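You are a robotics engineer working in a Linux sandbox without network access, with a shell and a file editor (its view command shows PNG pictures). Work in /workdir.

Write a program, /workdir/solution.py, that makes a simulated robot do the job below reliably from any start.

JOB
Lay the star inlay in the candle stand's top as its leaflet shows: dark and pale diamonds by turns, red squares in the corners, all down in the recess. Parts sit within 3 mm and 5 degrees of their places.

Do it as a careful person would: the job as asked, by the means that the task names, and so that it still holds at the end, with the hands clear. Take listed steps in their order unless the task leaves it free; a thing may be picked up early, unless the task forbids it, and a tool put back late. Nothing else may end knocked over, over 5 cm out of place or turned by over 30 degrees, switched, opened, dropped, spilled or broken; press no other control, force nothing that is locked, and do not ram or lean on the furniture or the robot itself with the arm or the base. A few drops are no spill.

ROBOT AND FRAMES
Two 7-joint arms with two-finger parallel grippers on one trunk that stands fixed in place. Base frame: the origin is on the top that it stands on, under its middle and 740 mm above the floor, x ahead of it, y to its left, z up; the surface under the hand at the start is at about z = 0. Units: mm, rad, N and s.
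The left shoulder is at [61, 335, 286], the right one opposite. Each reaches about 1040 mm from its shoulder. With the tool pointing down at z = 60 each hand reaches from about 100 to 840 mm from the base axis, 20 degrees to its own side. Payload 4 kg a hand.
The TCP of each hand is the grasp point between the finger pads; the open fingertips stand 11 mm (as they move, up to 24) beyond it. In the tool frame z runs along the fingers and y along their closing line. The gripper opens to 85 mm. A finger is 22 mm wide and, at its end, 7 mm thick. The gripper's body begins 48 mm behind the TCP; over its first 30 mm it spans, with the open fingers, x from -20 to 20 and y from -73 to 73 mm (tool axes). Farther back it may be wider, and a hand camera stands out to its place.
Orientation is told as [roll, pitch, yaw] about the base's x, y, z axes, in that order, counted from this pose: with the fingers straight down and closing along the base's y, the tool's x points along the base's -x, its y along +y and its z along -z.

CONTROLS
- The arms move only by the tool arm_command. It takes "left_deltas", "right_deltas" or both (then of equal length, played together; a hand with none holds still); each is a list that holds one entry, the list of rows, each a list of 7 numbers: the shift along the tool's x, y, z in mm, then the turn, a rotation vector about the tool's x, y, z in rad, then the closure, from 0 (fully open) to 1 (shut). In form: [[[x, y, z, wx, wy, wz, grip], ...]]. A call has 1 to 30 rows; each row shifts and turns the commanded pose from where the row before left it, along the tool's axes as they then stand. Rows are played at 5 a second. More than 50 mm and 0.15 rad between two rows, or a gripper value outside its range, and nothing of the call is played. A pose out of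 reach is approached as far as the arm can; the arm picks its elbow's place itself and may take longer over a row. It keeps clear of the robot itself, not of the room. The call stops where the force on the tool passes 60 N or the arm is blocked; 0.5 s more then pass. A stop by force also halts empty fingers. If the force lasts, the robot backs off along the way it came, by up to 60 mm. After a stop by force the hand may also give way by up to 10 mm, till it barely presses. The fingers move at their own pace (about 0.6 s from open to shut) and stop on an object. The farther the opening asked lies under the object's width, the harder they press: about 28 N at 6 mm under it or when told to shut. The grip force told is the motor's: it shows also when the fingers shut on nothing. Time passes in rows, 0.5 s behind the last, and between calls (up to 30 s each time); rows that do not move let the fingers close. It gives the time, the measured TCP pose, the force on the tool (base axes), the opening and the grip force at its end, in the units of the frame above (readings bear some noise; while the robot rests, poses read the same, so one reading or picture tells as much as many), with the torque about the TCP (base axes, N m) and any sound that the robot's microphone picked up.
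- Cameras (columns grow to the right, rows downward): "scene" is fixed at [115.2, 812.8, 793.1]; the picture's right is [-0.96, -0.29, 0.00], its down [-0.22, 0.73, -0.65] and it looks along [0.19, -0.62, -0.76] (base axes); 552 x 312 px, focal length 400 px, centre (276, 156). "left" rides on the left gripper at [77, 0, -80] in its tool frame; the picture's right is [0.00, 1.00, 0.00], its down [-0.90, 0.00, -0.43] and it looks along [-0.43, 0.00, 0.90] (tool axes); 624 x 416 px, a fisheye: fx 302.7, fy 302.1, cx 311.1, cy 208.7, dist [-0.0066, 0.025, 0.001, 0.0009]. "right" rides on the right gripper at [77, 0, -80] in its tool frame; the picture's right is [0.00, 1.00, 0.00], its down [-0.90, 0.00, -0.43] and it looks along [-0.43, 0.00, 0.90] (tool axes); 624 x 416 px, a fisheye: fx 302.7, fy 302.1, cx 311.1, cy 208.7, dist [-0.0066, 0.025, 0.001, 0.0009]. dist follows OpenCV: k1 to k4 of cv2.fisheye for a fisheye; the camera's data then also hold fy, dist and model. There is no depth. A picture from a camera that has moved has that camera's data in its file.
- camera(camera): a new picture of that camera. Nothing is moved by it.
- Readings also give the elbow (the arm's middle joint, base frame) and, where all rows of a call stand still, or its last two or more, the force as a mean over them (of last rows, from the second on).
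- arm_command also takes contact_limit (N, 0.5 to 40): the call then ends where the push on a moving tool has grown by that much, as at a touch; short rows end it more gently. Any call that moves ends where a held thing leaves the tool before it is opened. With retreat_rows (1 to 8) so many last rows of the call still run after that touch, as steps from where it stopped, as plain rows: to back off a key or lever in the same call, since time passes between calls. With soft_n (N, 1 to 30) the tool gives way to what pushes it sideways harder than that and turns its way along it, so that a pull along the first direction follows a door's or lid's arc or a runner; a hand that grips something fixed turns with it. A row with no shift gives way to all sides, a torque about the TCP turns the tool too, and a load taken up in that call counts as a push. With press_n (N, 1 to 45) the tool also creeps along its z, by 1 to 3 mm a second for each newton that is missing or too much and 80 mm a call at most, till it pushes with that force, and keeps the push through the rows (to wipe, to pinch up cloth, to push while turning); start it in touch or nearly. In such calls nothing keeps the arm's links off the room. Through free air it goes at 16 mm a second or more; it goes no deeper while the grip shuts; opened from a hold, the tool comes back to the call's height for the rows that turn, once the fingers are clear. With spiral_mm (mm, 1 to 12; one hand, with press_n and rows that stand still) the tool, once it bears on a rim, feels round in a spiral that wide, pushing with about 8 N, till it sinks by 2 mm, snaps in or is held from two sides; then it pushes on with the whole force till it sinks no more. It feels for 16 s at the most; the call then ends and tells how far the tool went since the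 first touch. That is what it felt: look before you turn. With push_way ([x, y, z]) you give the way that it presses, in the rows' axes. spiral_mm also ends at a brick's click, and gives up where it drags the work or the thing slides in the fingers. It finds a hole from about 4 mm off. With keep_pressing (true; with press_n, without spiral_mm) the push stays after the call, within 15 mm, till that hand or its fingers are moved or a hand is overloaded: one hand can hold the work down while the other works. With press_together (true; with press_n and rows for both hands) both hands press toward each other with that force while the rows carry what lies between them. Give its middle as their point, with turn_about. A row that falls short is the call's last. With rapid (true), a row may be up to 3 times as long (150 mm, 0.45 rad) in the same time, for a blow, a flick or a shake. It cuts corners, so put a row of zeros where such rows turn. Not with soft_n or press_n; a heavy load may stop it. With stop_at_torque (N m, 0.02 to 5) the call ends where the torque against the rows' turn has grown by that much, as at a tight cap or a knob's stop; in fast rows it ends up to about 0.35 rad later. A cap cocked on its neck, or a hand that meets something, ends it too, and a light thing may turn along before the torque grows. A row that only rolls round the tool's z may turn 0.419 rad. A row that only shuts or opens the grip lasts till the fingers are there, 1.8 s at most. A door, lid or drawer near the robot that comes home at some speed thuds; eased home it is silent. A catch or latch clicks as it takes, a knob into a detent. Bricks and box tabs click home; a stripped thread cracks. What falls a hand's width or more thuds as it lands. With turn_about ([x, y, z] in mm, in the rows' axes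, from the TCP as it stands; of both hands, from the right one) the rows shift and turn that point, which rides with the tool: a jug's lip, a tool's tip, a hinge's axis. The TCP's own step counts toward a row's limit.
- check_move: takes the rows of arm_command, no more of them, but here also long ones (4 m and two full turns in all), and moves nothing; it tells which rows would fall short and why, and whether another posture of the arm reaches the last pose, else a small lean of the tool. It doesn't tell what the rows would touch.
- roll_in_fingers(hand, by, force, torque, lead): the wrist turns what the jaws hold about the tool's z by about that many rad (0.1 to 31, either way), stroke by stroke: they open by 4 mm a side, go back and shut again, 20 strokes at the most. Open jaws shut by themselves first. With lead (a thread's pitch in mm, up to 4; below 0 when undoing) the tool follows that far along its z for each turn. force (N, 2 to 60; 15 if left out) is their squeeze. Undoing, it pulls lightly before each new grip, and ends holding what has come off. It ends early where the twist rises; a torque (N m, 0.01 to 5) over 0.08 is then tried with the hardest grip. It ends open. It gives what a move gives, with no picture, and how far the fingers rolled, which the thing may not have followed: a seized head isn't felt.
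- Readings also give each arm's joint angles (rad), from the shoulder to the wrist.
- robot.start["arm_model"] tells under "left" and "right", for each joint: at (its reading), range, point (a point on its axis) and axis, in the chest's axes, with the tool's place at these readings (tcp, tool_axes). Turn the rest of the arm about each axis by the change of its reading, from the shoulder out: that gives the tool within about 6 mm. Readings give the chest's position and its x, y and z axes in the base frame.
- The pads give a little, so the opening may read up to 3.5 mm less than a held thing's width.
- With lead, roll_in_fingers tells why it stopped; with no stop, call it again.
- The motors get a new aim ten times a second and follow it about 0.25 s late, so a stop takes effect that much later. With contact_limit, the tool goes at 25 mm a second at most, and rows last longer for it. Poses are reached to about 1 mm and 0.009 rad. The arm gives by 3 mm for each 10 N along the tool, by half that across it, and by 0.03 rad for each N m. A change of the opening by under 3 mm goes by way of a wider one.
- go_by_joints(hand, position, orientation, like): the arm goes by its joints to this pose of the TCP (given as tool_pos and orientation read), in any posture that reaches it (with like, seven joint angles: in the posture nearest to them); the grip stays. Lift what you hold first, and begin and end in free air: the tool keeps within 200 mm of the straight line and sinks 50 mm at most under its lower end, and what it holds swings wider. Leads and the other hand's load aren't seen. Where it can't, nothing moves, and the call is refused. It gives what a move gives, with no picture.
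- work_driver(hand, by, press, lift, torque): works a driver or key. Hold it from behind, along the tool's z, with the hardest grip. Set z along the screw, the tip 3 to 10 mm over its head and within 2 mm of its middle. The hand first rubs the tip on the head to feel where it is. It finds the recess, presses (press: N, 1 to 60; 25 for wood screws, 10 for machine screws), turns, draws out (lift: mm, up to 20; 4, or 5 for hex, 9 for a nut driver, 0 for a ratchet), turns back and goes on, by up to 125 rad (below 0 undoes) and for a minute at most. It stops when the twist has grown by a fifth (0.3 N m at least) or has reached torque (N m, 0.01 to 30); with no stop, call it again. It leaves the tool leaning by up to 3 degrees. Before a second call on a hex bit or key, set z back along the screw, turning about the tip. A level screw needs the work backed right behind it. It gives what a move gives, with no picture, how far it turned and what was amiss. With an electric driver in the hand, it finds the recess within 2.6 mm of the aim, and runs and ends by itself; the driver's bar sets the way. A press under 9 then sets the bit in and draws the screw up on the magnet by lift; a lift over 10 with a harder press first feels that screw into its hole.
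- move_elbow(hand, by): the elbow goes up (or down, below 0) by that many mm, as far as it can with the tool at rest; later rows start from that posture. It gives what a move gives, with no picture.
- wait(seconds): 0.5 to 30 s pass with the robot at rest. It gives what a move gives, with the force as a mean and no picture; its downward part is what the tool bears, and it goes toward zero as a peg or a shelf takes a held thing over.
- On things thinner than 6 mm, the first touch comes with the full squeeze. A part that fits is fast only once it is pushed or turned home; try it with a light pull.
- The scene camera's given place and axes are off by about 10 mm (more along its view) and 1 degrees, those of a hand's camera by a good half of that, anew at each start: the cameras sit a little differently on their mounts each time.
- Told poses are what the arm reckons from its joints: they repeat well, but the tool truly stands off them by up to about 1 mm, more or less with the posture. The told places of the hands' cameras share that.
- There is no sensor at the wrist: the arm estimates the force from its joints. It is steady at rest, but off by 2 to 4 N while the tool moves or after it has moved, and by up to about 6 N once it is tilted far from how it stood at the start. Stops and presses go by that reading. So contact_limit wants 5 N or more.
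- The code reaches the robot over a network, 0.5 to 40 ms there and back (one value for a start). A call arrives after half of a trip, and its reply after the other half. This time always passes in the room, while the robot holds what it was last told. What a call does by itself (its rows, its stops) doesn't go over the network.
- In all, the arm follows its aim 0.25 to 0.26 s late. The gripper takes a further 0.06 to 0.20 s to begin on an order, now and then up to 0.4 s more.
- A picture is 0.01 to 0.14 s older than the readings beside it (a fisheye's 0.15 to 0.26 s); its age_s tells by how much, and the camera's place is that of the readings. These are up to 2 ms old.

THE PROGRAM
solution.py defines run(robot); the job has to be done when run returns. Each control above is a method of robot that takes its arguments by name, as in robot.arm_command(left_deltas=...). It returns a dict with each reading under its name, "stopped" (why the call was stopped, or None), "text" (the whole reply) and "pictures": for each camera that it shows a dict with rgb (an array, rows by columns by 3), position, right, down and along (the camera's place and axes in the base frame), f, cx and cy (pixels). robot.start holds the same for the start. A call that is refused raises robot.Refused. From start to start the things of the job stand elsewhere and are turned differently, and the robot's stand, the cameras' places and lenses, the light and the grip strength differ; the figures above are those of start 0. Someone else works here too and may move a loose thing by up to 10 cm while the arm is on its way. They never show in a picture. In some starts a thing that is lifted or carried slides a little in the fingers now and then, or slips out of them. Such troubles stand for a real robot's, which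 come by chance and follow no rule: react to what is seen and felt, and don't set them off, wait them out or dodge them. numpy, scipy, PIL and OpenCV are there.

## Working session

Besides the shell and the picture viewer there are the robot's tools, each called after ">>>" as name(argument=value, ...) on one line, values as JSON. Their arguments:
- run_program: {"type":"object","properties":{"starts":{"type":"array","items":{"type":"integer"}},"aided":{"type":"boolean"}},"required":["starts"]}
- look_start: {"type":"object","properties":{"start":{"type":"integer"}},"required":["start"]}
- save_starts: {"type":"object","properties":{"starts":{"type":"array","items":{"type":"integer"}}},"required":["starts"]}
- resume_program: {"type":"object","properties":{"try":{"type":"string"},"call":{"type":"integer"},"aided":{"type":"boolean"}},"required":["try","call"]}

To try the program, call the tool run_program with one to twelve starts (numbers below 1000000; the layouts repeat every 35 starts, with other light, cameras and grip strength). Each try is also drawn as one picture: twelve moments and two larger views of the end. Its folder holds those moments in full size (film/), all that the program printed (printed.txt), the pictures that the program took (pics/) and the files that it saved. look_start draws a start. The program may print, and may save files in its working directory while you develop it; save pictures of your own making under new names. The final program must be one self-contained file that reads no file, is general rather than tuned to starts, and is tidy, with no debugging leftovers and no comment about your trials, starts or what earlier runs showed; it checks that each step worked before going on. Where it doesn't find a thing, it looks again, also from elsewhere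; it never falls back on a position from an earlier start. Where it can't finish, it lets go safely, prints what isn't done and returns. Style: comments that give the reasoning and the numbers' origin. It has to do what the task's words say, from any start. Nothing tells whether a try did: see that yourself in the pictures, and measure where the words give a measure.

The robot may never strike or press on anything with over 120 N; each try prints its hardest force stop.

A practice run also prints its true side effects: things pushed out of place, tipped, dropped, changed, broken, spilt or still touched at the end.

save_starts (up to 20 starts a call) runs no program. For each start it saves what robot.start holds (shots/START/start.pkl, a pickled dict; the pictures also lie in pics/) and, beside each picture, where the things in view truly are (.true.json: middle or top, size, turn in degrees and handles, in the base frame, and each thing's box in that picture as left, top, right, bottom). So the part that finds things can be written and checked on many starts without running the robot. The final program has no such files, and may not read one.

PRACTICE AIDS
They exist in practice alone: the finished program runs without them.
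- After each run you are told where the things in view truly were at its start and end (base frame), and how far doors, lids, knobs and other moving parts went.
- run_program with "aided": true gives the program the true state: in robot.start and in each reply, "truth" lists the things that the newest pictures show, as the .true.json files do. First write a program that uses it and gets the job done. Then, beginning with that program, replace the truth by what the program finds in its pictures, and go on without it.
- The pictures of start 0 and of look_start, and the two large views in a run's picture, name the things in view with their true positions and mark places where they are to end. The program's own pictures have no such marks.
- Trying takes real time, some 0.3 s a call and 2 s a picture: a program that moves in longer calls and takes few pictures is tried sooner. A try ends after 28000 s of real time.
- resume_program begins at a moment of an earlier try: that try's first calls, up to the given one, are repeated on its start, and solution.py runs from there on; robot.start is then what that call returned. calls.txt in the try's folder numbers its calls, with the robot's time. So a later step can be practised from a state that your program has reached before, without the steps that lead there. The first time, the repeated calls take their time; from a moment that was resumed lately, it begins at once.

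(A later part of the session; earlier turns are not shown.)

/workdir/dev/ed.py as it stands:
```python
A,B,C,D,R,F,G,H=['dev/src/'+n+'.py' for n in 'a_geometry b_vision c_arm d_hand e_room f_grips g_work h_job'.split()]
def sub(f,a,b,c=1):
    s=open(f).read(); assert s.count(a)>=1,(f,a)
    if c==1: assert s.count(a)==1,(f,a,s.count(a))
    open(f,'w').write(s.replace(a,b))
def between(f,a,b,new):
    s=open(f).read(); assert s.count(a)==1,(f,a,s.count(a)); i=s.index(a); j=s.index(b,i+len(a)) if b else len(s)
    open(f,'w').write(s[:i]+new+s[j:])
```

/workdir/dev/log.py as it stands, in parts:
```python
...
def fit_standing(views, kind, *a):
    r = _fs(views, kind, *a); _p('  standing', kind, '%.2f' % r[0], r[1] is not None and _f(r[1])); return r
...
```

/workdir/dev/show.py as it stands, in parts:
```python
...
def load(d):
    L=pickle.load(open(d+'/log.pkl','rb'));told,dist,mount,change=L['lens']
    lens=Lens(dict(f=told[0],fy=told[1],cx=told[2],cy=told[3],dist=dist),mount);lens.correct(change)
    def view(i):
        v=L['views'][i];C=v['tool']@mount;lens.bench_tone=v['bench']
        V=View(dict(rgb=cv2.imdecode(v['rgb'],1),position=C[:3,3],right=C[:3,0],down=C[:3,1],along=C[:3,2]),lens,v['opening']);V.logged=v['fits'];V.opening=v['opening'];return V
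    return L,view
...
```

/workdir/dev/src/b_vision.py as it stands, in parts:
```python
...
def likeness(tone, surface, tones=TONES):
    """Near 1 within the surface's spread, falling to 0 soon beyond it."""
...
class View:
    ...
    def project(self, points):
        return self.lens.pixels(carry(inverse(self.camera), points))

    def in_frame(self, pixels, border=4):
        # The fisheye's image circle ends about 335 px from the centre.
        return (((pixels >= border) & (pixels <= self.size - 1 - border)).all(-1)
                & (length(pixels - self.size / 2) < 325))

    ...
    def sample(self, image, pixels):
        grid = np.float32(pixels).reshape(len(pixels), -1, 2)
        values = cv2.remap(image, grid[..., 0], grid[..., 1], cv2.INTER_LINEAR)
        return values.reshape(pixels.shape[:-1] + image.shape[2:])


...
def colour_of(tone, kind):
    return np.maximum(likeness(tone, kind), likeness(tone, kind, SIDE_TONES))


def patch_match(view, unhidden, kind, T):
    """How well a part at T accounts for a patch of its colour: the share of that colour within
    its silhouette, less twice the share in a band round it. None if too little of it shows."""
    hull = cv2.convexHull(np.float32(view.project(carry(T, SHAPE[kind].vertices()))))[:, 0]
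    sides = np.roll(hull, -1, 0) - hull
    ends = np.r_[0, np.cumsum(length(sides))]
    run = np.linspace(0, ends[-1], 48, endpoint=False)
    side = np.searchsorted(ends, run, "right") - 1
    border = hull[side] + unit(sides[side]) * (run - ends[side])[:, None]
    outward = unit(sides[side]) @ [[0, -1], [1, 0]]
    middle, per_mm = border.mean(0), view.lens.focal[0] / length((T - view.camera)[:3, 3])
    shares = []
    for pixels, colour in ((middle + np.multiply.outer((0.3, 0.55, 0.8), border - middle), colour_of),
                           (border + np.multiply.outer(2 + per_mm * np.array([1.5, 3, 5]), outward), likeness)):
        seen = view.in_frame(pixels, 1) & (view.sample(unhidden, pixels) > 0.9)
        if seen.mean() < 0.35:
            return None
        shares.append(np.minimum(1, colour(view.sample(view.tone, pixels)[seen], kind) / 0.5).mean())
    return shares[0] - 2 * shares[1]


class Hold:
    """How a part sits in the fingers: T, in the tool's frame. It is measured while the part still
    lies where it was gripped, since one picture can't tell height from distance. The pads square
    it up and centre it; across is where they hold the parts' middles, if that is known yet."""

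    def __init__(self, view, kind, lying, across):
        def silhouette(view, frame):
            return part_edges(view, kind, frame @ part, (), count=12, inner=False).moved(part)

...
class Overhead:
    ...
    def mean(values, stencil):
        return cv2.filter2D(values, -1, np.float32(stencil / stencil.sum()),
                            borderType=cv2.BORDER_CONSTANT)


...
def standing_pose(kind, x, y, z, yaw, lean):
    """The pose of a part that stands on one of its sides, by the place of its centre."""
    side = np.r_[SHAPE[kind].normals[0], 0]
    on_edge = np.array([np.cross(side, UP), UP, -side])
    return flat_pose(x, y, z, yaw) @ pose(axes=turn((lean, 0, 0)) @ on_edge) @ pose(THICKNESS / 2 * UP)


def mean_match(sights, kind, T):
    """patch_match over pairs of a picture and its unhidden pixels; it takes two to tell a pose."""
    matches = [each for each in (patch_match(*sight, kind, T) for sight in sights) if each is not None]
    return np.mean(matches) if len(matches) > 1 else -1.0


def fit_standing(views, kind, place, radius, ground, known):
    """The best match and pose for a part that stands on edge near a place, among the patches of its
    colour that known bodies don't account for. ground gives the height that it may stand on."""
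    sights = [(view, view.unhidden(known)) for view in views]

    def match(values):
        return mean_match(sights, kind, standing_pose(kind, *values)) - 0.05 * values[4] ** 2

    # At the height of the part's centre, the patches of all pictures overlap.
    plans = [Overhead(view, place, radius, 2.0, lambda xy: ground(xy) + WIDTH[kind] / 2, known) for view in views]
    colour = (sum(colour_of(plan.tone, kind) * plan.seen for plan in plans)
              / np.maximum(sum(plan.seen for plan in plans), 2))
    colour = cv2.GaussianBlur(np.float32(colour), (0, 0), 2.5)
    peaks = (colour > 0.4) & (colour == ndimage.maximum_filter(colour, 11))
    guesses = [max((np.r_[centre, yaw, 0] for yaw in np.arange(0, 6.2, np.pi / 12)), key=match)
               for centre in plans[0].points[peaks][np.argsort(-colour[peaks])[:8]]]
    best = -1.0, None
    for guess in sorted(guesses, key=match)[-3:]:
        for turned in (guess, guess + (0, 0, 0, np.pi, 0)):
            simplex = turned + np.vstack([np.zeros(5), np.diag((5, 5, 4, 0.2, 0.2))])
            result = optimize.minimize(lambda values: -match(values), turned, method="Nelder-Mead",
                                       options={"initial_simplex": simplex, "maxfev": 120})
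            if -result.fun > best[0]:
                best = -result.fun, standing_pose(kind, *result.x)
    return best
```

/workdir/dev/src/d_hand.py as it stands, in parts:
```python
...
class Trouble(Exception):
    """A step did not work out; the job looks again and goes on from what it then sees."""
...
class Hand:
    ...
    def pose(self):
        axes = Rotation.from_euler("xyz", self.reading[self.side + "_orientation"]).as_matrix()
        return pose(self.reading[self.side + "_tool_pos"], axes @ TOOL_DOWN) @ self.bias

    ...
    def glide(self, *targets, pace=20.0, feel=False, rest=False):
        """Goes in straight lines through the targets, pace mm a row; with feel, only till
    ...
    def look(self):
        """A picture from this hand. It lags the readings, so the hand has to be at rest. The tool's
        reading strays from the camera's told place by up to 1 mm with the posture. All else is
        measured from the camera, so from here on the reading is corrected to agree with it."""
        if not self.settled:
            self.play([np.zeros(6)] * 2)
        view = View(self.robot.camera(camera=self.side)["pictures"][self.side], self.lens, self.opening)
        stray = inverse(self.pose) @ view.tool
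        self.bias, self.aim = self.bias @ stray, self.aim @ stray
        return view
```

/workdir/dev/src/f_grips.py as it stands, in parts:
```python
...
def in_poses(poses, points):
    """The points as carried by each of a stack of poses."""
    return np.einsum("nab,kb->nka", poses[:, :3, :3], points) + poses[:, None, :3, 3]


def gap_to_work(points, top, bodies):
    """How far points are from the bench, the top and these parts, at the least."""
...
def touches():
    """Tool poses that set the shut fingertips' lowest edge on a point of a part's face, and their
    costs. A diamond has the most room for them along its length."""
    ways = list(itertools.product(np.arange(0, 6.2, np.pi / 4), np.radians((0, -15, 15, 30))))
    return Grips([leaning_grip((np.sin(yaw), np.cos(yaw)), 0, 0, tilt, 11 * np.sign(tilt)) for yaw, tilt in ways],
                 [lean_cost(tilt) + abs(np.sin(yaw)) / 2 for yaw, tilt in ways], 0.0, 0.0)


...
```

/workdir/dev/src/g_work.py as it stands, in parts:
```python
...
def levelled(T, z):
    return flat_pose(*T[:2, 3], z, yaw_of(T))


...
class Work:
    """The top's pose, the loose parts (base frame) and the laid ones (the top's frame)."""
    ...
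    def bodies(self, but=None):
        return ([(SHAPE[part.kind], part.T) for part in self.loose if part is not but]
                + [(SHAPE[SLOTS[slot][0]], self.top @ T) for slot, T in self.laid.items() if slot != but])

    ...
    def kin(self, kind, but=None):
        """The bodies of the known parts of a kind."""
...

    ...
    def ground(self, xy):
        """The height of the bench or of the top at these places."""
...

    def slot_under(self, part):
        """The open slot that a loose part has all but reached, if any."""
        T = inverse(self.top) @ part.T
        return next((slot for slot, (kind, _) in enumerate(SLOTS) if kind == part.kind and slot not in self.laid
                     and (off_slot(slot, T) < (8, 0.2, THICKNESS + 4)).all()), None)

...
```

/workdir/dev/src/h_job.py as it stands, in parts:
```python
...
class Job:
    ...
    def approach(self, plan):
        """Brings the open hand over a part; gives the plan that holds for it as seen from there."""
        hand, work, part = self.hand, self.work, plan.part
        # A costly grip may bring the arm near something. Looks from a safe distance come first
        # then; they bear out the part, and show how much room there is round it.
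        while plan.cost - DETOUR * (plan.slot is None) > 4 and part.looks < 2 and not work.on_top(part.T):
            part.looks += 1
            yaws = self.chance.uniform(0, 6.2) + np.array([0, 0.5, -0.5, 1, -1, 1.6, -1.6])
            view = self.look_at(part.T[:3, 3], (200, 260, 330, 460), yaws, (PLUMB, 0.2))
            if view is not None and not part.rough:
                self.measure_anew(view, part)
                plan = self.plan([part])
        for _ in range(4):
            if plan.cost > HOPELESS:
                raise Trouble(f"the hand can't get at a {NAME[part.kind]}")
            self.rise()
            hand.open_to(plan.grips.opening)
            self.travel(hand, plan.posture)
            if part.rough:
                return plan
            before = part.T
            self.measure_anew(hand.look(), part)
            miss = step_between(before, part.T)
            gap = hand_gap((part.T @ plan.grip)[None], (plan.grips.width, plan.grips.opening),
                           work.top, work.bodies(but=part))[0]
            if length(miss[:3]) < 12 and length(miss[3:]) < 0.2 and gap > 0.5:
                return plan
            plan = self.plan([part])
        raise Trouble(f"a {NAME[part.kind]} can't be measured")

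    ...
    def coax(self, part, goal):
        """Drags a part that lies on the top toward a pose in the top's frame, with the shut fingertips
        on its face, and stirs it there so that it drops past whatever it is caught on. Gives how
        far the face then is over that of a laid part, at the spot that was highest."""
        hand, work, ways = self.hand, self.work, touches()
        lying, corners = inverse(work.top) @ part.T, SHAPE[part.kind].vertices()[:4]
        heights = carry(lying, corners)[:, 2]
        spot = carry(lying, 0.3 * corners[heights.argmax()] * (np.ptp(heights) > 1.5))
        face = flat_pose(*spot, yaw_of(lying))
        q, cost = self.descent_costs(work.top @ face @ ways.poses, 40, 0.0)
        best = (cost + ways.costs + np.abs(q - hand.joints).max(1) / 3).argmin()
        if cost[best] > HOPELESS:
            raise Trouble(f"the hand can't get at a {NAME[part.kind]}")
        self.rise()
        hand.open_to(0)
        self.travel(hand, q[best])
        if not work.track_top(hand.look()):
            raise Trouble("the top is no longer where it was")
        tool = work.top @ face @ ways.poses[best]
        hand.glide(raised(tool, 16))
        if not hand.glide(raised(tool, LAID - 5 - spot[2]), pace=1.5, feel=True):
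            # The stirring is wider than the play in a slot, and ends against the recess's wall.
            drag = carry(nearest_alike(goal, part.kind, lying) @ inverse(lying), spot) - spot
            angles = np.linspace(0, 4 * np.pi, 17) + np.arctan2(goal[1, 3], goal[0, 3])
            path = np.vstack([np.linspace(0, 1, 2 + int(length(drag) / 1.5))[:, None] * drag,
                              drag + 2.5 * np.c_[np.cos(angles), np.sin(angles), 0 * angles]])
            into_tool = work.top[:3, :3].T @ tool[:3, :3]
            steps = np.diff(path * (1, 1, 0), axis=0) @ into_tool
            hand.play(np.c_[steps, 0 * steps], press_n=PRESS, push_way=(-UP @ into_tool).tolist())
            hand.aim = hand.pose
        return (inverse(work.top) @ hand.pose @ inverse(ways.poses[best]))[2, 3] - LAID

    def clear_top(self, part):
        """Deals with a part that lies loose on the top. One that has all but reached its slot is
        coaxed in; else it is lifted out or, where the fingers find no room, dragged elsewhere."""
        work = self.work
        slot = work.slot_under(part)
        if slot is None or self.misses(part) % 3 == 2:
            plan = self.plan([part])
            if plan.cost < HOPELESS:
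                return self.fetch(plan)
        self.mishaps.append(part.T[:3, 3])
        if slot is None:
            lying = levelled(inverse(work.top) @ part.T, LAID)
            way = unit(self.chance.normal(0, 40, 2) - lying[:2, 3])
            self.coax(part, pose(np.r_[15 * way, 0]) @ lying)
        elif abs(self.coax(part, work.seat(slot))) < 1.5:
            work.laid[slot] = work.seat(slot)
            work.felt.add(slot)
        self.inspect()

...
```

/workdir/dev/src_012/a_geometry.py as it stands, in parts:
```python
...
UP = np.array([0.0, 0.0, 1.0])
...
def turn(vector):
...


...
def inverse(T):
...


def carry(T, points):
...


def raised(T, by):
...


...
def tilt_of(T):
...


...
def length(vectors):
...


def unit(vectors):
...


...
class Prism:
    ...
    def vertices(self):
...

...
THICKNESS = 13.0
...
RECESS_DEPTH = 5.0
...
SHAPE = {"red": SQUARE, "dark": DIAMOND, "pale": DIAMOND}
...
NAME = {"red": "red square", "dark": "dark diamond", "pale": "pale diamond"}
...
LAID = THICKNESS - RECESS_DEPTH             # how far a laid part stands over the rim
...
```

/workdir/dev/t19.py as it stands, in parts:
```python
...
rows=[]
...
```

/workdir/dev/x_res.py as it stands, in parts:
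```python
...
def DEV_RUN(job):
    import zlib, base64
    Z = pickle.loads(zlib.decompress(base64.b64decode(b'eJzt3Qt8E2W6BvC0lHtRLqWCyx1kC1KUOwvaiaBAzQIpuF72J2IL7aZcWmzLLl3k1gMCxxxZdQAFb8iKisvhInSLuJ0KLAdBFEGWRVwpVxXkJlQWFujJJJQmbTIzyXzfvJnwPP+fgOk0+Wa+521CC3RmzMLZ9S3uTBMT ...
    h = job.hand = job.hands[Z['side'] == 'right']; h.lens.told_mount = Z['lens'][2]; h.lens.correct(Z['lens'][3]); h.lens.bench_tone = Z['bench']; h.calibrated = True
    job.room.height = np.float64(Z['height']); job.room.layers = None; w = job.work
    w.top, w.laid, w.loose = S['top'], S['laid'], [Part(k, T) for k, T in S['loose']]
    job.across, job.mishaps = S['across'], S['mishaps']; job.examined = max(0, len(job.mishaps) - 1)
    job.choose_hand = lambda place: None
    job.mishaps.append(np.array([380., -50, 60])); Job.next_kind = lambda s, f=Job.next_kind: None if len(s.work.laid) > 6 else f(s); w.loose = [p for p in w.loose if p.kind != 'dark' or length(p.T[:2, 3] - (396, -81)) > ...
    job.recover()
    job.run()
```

View /workdir/view/a.png

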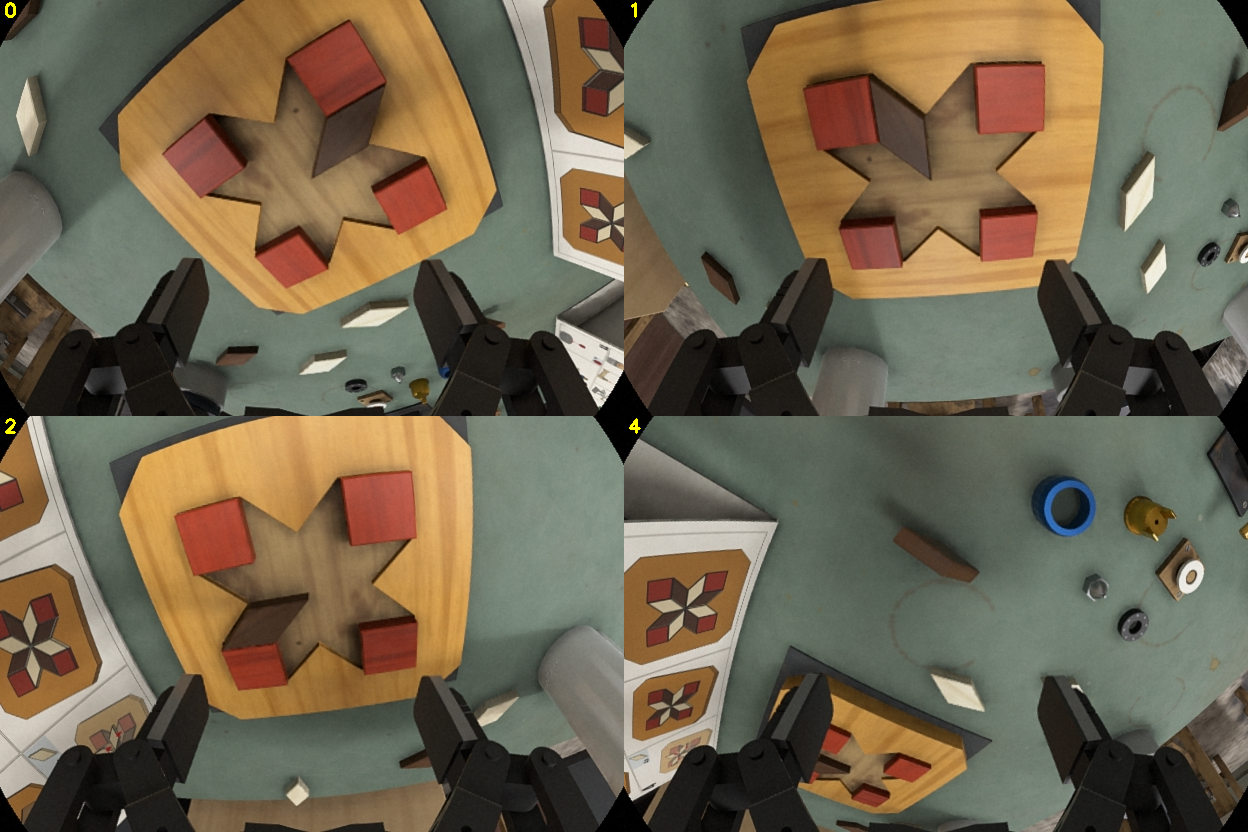

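```bash
cd /workdir; python3 - <<'E'
exec(open('dev/ed.py').read())
between(D,"        stray = inverse(self.pose)","        return view",'''        aim, self.bias = self.aim @ inverse(self.bias), np.eye(4)
        self.bias = inverse(self.pose) @ view.tool
        self.aim = aim @ self.bias
''')
between(B,'def patch_match(','class Hold:','''def patch_match(view, unhidden, kind, T):
    """How well a part at T accounts for a patch of its colour: the share of that colour within
    its silhouette, times the share of the silhouette along which the tone changes, less twice
    the colour's share in a band round it. None if too little of it shows."""
    hull = cv2.convexHull(np.float32(view.project(carry(T, SHAPE[kind].vertices()))))[:, 0]
    sides = np.roll(hull, -1, 0) - hull
    ends = np.r_[0, np.cumsum(length(sides))]
    run = np.linspace(0, ends[-1], 48, endpoint=False)
    side = np.searchsorted(ends, run, "right") - 1
    border = hull[side] + unit(sides[side]) * (run - ends[side])[:, None]
    outward = unit(sides[side]) @ [[0, -1], [1, 0]]
    middle, per_mm = border.mean(0), view.lens.focal[0] / length((T - view.camera)[:3, 3])
    pixels = np.vstack([middle + np.multiply.outer((0.3, 0.55, 0.8), border - middle),
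                        border + np.multiply.outer(2 + per_mm * np.array([1.5, 3, 5]), outward)])
    seen = view.in_frame(pixels, 1) & (view.sample(unhidden, pixels) > 0.9)
    if (seen[2] & seen[3]).mean() < 0.35 or not seen[4:].any():
        return None
    tone = view.sample(view.tone, pixels)
    within = np.minimum(1, colour_of(tone[:3][seen[:3]], kind) / 0.5).mean()
    beyond = np.minimum(1, likeness(tone[3:][seen[3:]], kind) / 0.5).mean()
    change = np.minimum(1, (((tone[2] - tone[3]) / (0.4, 0.2, 0.25)) ** 2).sum(1))[seen[2] & seen[3]].mean()
    return within * change - 2 * beyond


''')
between(B,"    def match(values):","    # At the height of",'''    def match(values):
        # It has to rest on something: from the recess's floor up to a laid part's face.
        T = standing_pose(kind, *values)
        lift = carry(T, SHAPE[kind].vertices())[:, 2].min() - ground(values[:2])
        return mean_match(sights, kind, T) - 0.05 * values[4] ** 2 - 0.03 * max(0, -RECESS_DEPTH - lift, lift - LAID)

''')
between(H,"        if not hand.glide(raised(tool, LAID - 5","            # The stirring",'''        touched = not hand.glide(raised(tool, LAID - 5 - spot[2]), pace=1.5, feel=True)
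        # Anything lower than a laid part's face is the rim or the floor, and no part.
        if touched and height() > -3:
''')
sub(H,'''        return (inverse(work.top) @ hand.pose @ inverse(ways.poses[best]))[2, 3] - LAID
''','''        return height()
''')
sub(H,'''        hand, work, ways = self.hand, self.work, touches()
''','''        def height():
            return (inverse(work.top) @ hand.pose @ inverse(ways.poses[best]))[2, 3] - LAID

        hand, work, ways = self.hand, self.work, touches()
''')
between(H,'''        if slot is None:
            lying = levelled(inverse''',"        elif abs(self.coax(",'''        if part.rough:
            raise Trouble(f"the hand can't get at a {NAME[part.kind]}")
        if slot is None:
            shifts = [pose(turn(yaw * UP) @ (12, 0, 0)) @ part.T for yaw in self.chance.uniform(0, 6.3, 5)]
            outline = SHAPE[part.kind].outline(6, z=3 - THICKNESS)[0]
            room = gap_to_work(in_poses(np.array(shifts), outline), work.top, work.bodies(but=part)).mean(1)
            self.coax(part, levelled(inverse(work.top) @ shifts[room.argmax()], LAID))
''')
sub(G,'''if kind == part.kind and slot not in self.laid
''','''if kind == part.kind and slot not in self.laid
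''')
E
cat > dev/t24.py <<'E'
# standing search on logged views: dir x y radius kind views...
from show import *
d=sys.argv[1];L,view=load(d);place=np.r_[float(sys.argv[2]),float(sys.argv[3]),0];kind=sys.argv[5]
for ids in sys.argv[6:]:
    views=[view(int(i)) for i in ids.split(',')]
    w=Work();w.top=L['top'];w.laid=dict(L['laid'])
    if L.get('snaps'): w.top=L['snaps'][0]['top'];w.laid=L['snaps'][0]['laid']
    m,T=fit_standing(views,kind,place,float(sys.argv[4]),w.ground,w.kin(kind));print(ids,m,T is not None and (carry(T,[0,0,-6.5]),np.degrees(tilt_of(T))))
E
export PYTHONPATH=dev:$PYTHONPATH; (python3 dev/t24.py runs/018_start2 340 195 175 dark 0,1,2 7,8,9 11,12,13; python3 dev/t24.py runs/018_start2 380 -50 130 dark 3,4,5;  python3 dev/t19.py runs/012_start{2,5} ) > /tmp/a.txt & python3 dev/t19.py runs/012_start{13,19,24} > /tmp/b.txt; wait;  sed 's/np.float64//g' /tmp/a.txt /tmp/b.txt
```

```text
0,1,2 0.42479867770256724 (array([360.  , 224.13,  34.81]), (76.52963493997574))
7,8,9 0.4262830453542948 (array([360.4 , 227.3 ,  34.56]), (78.40644717079822))
11,12,13 0.5595372338183212 (array([363.67, 224.2 ,  33.82]), (86.69706199372055))
3,4,5 0.9909511559217588 (array([394.82, -82.06,  15.13]), (90.8247734885858))Traceback (most recent call last):
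  File "/workdir/dev/t19.py", line 11, in <module>
    f=w.measure(v,Part(kind,levelled(g,13)))
TypeError: Work.measure() missing 1 required positional argument: 'bar'
Traceback (most recent call last):
  File "/workdir/dev/t19.py", line 11, in <module>
    f=w.measure(v,Part(kind,levelled(g,13)))
TypeError: Work.measure() missing 1 required positional argument: 'bar'
```

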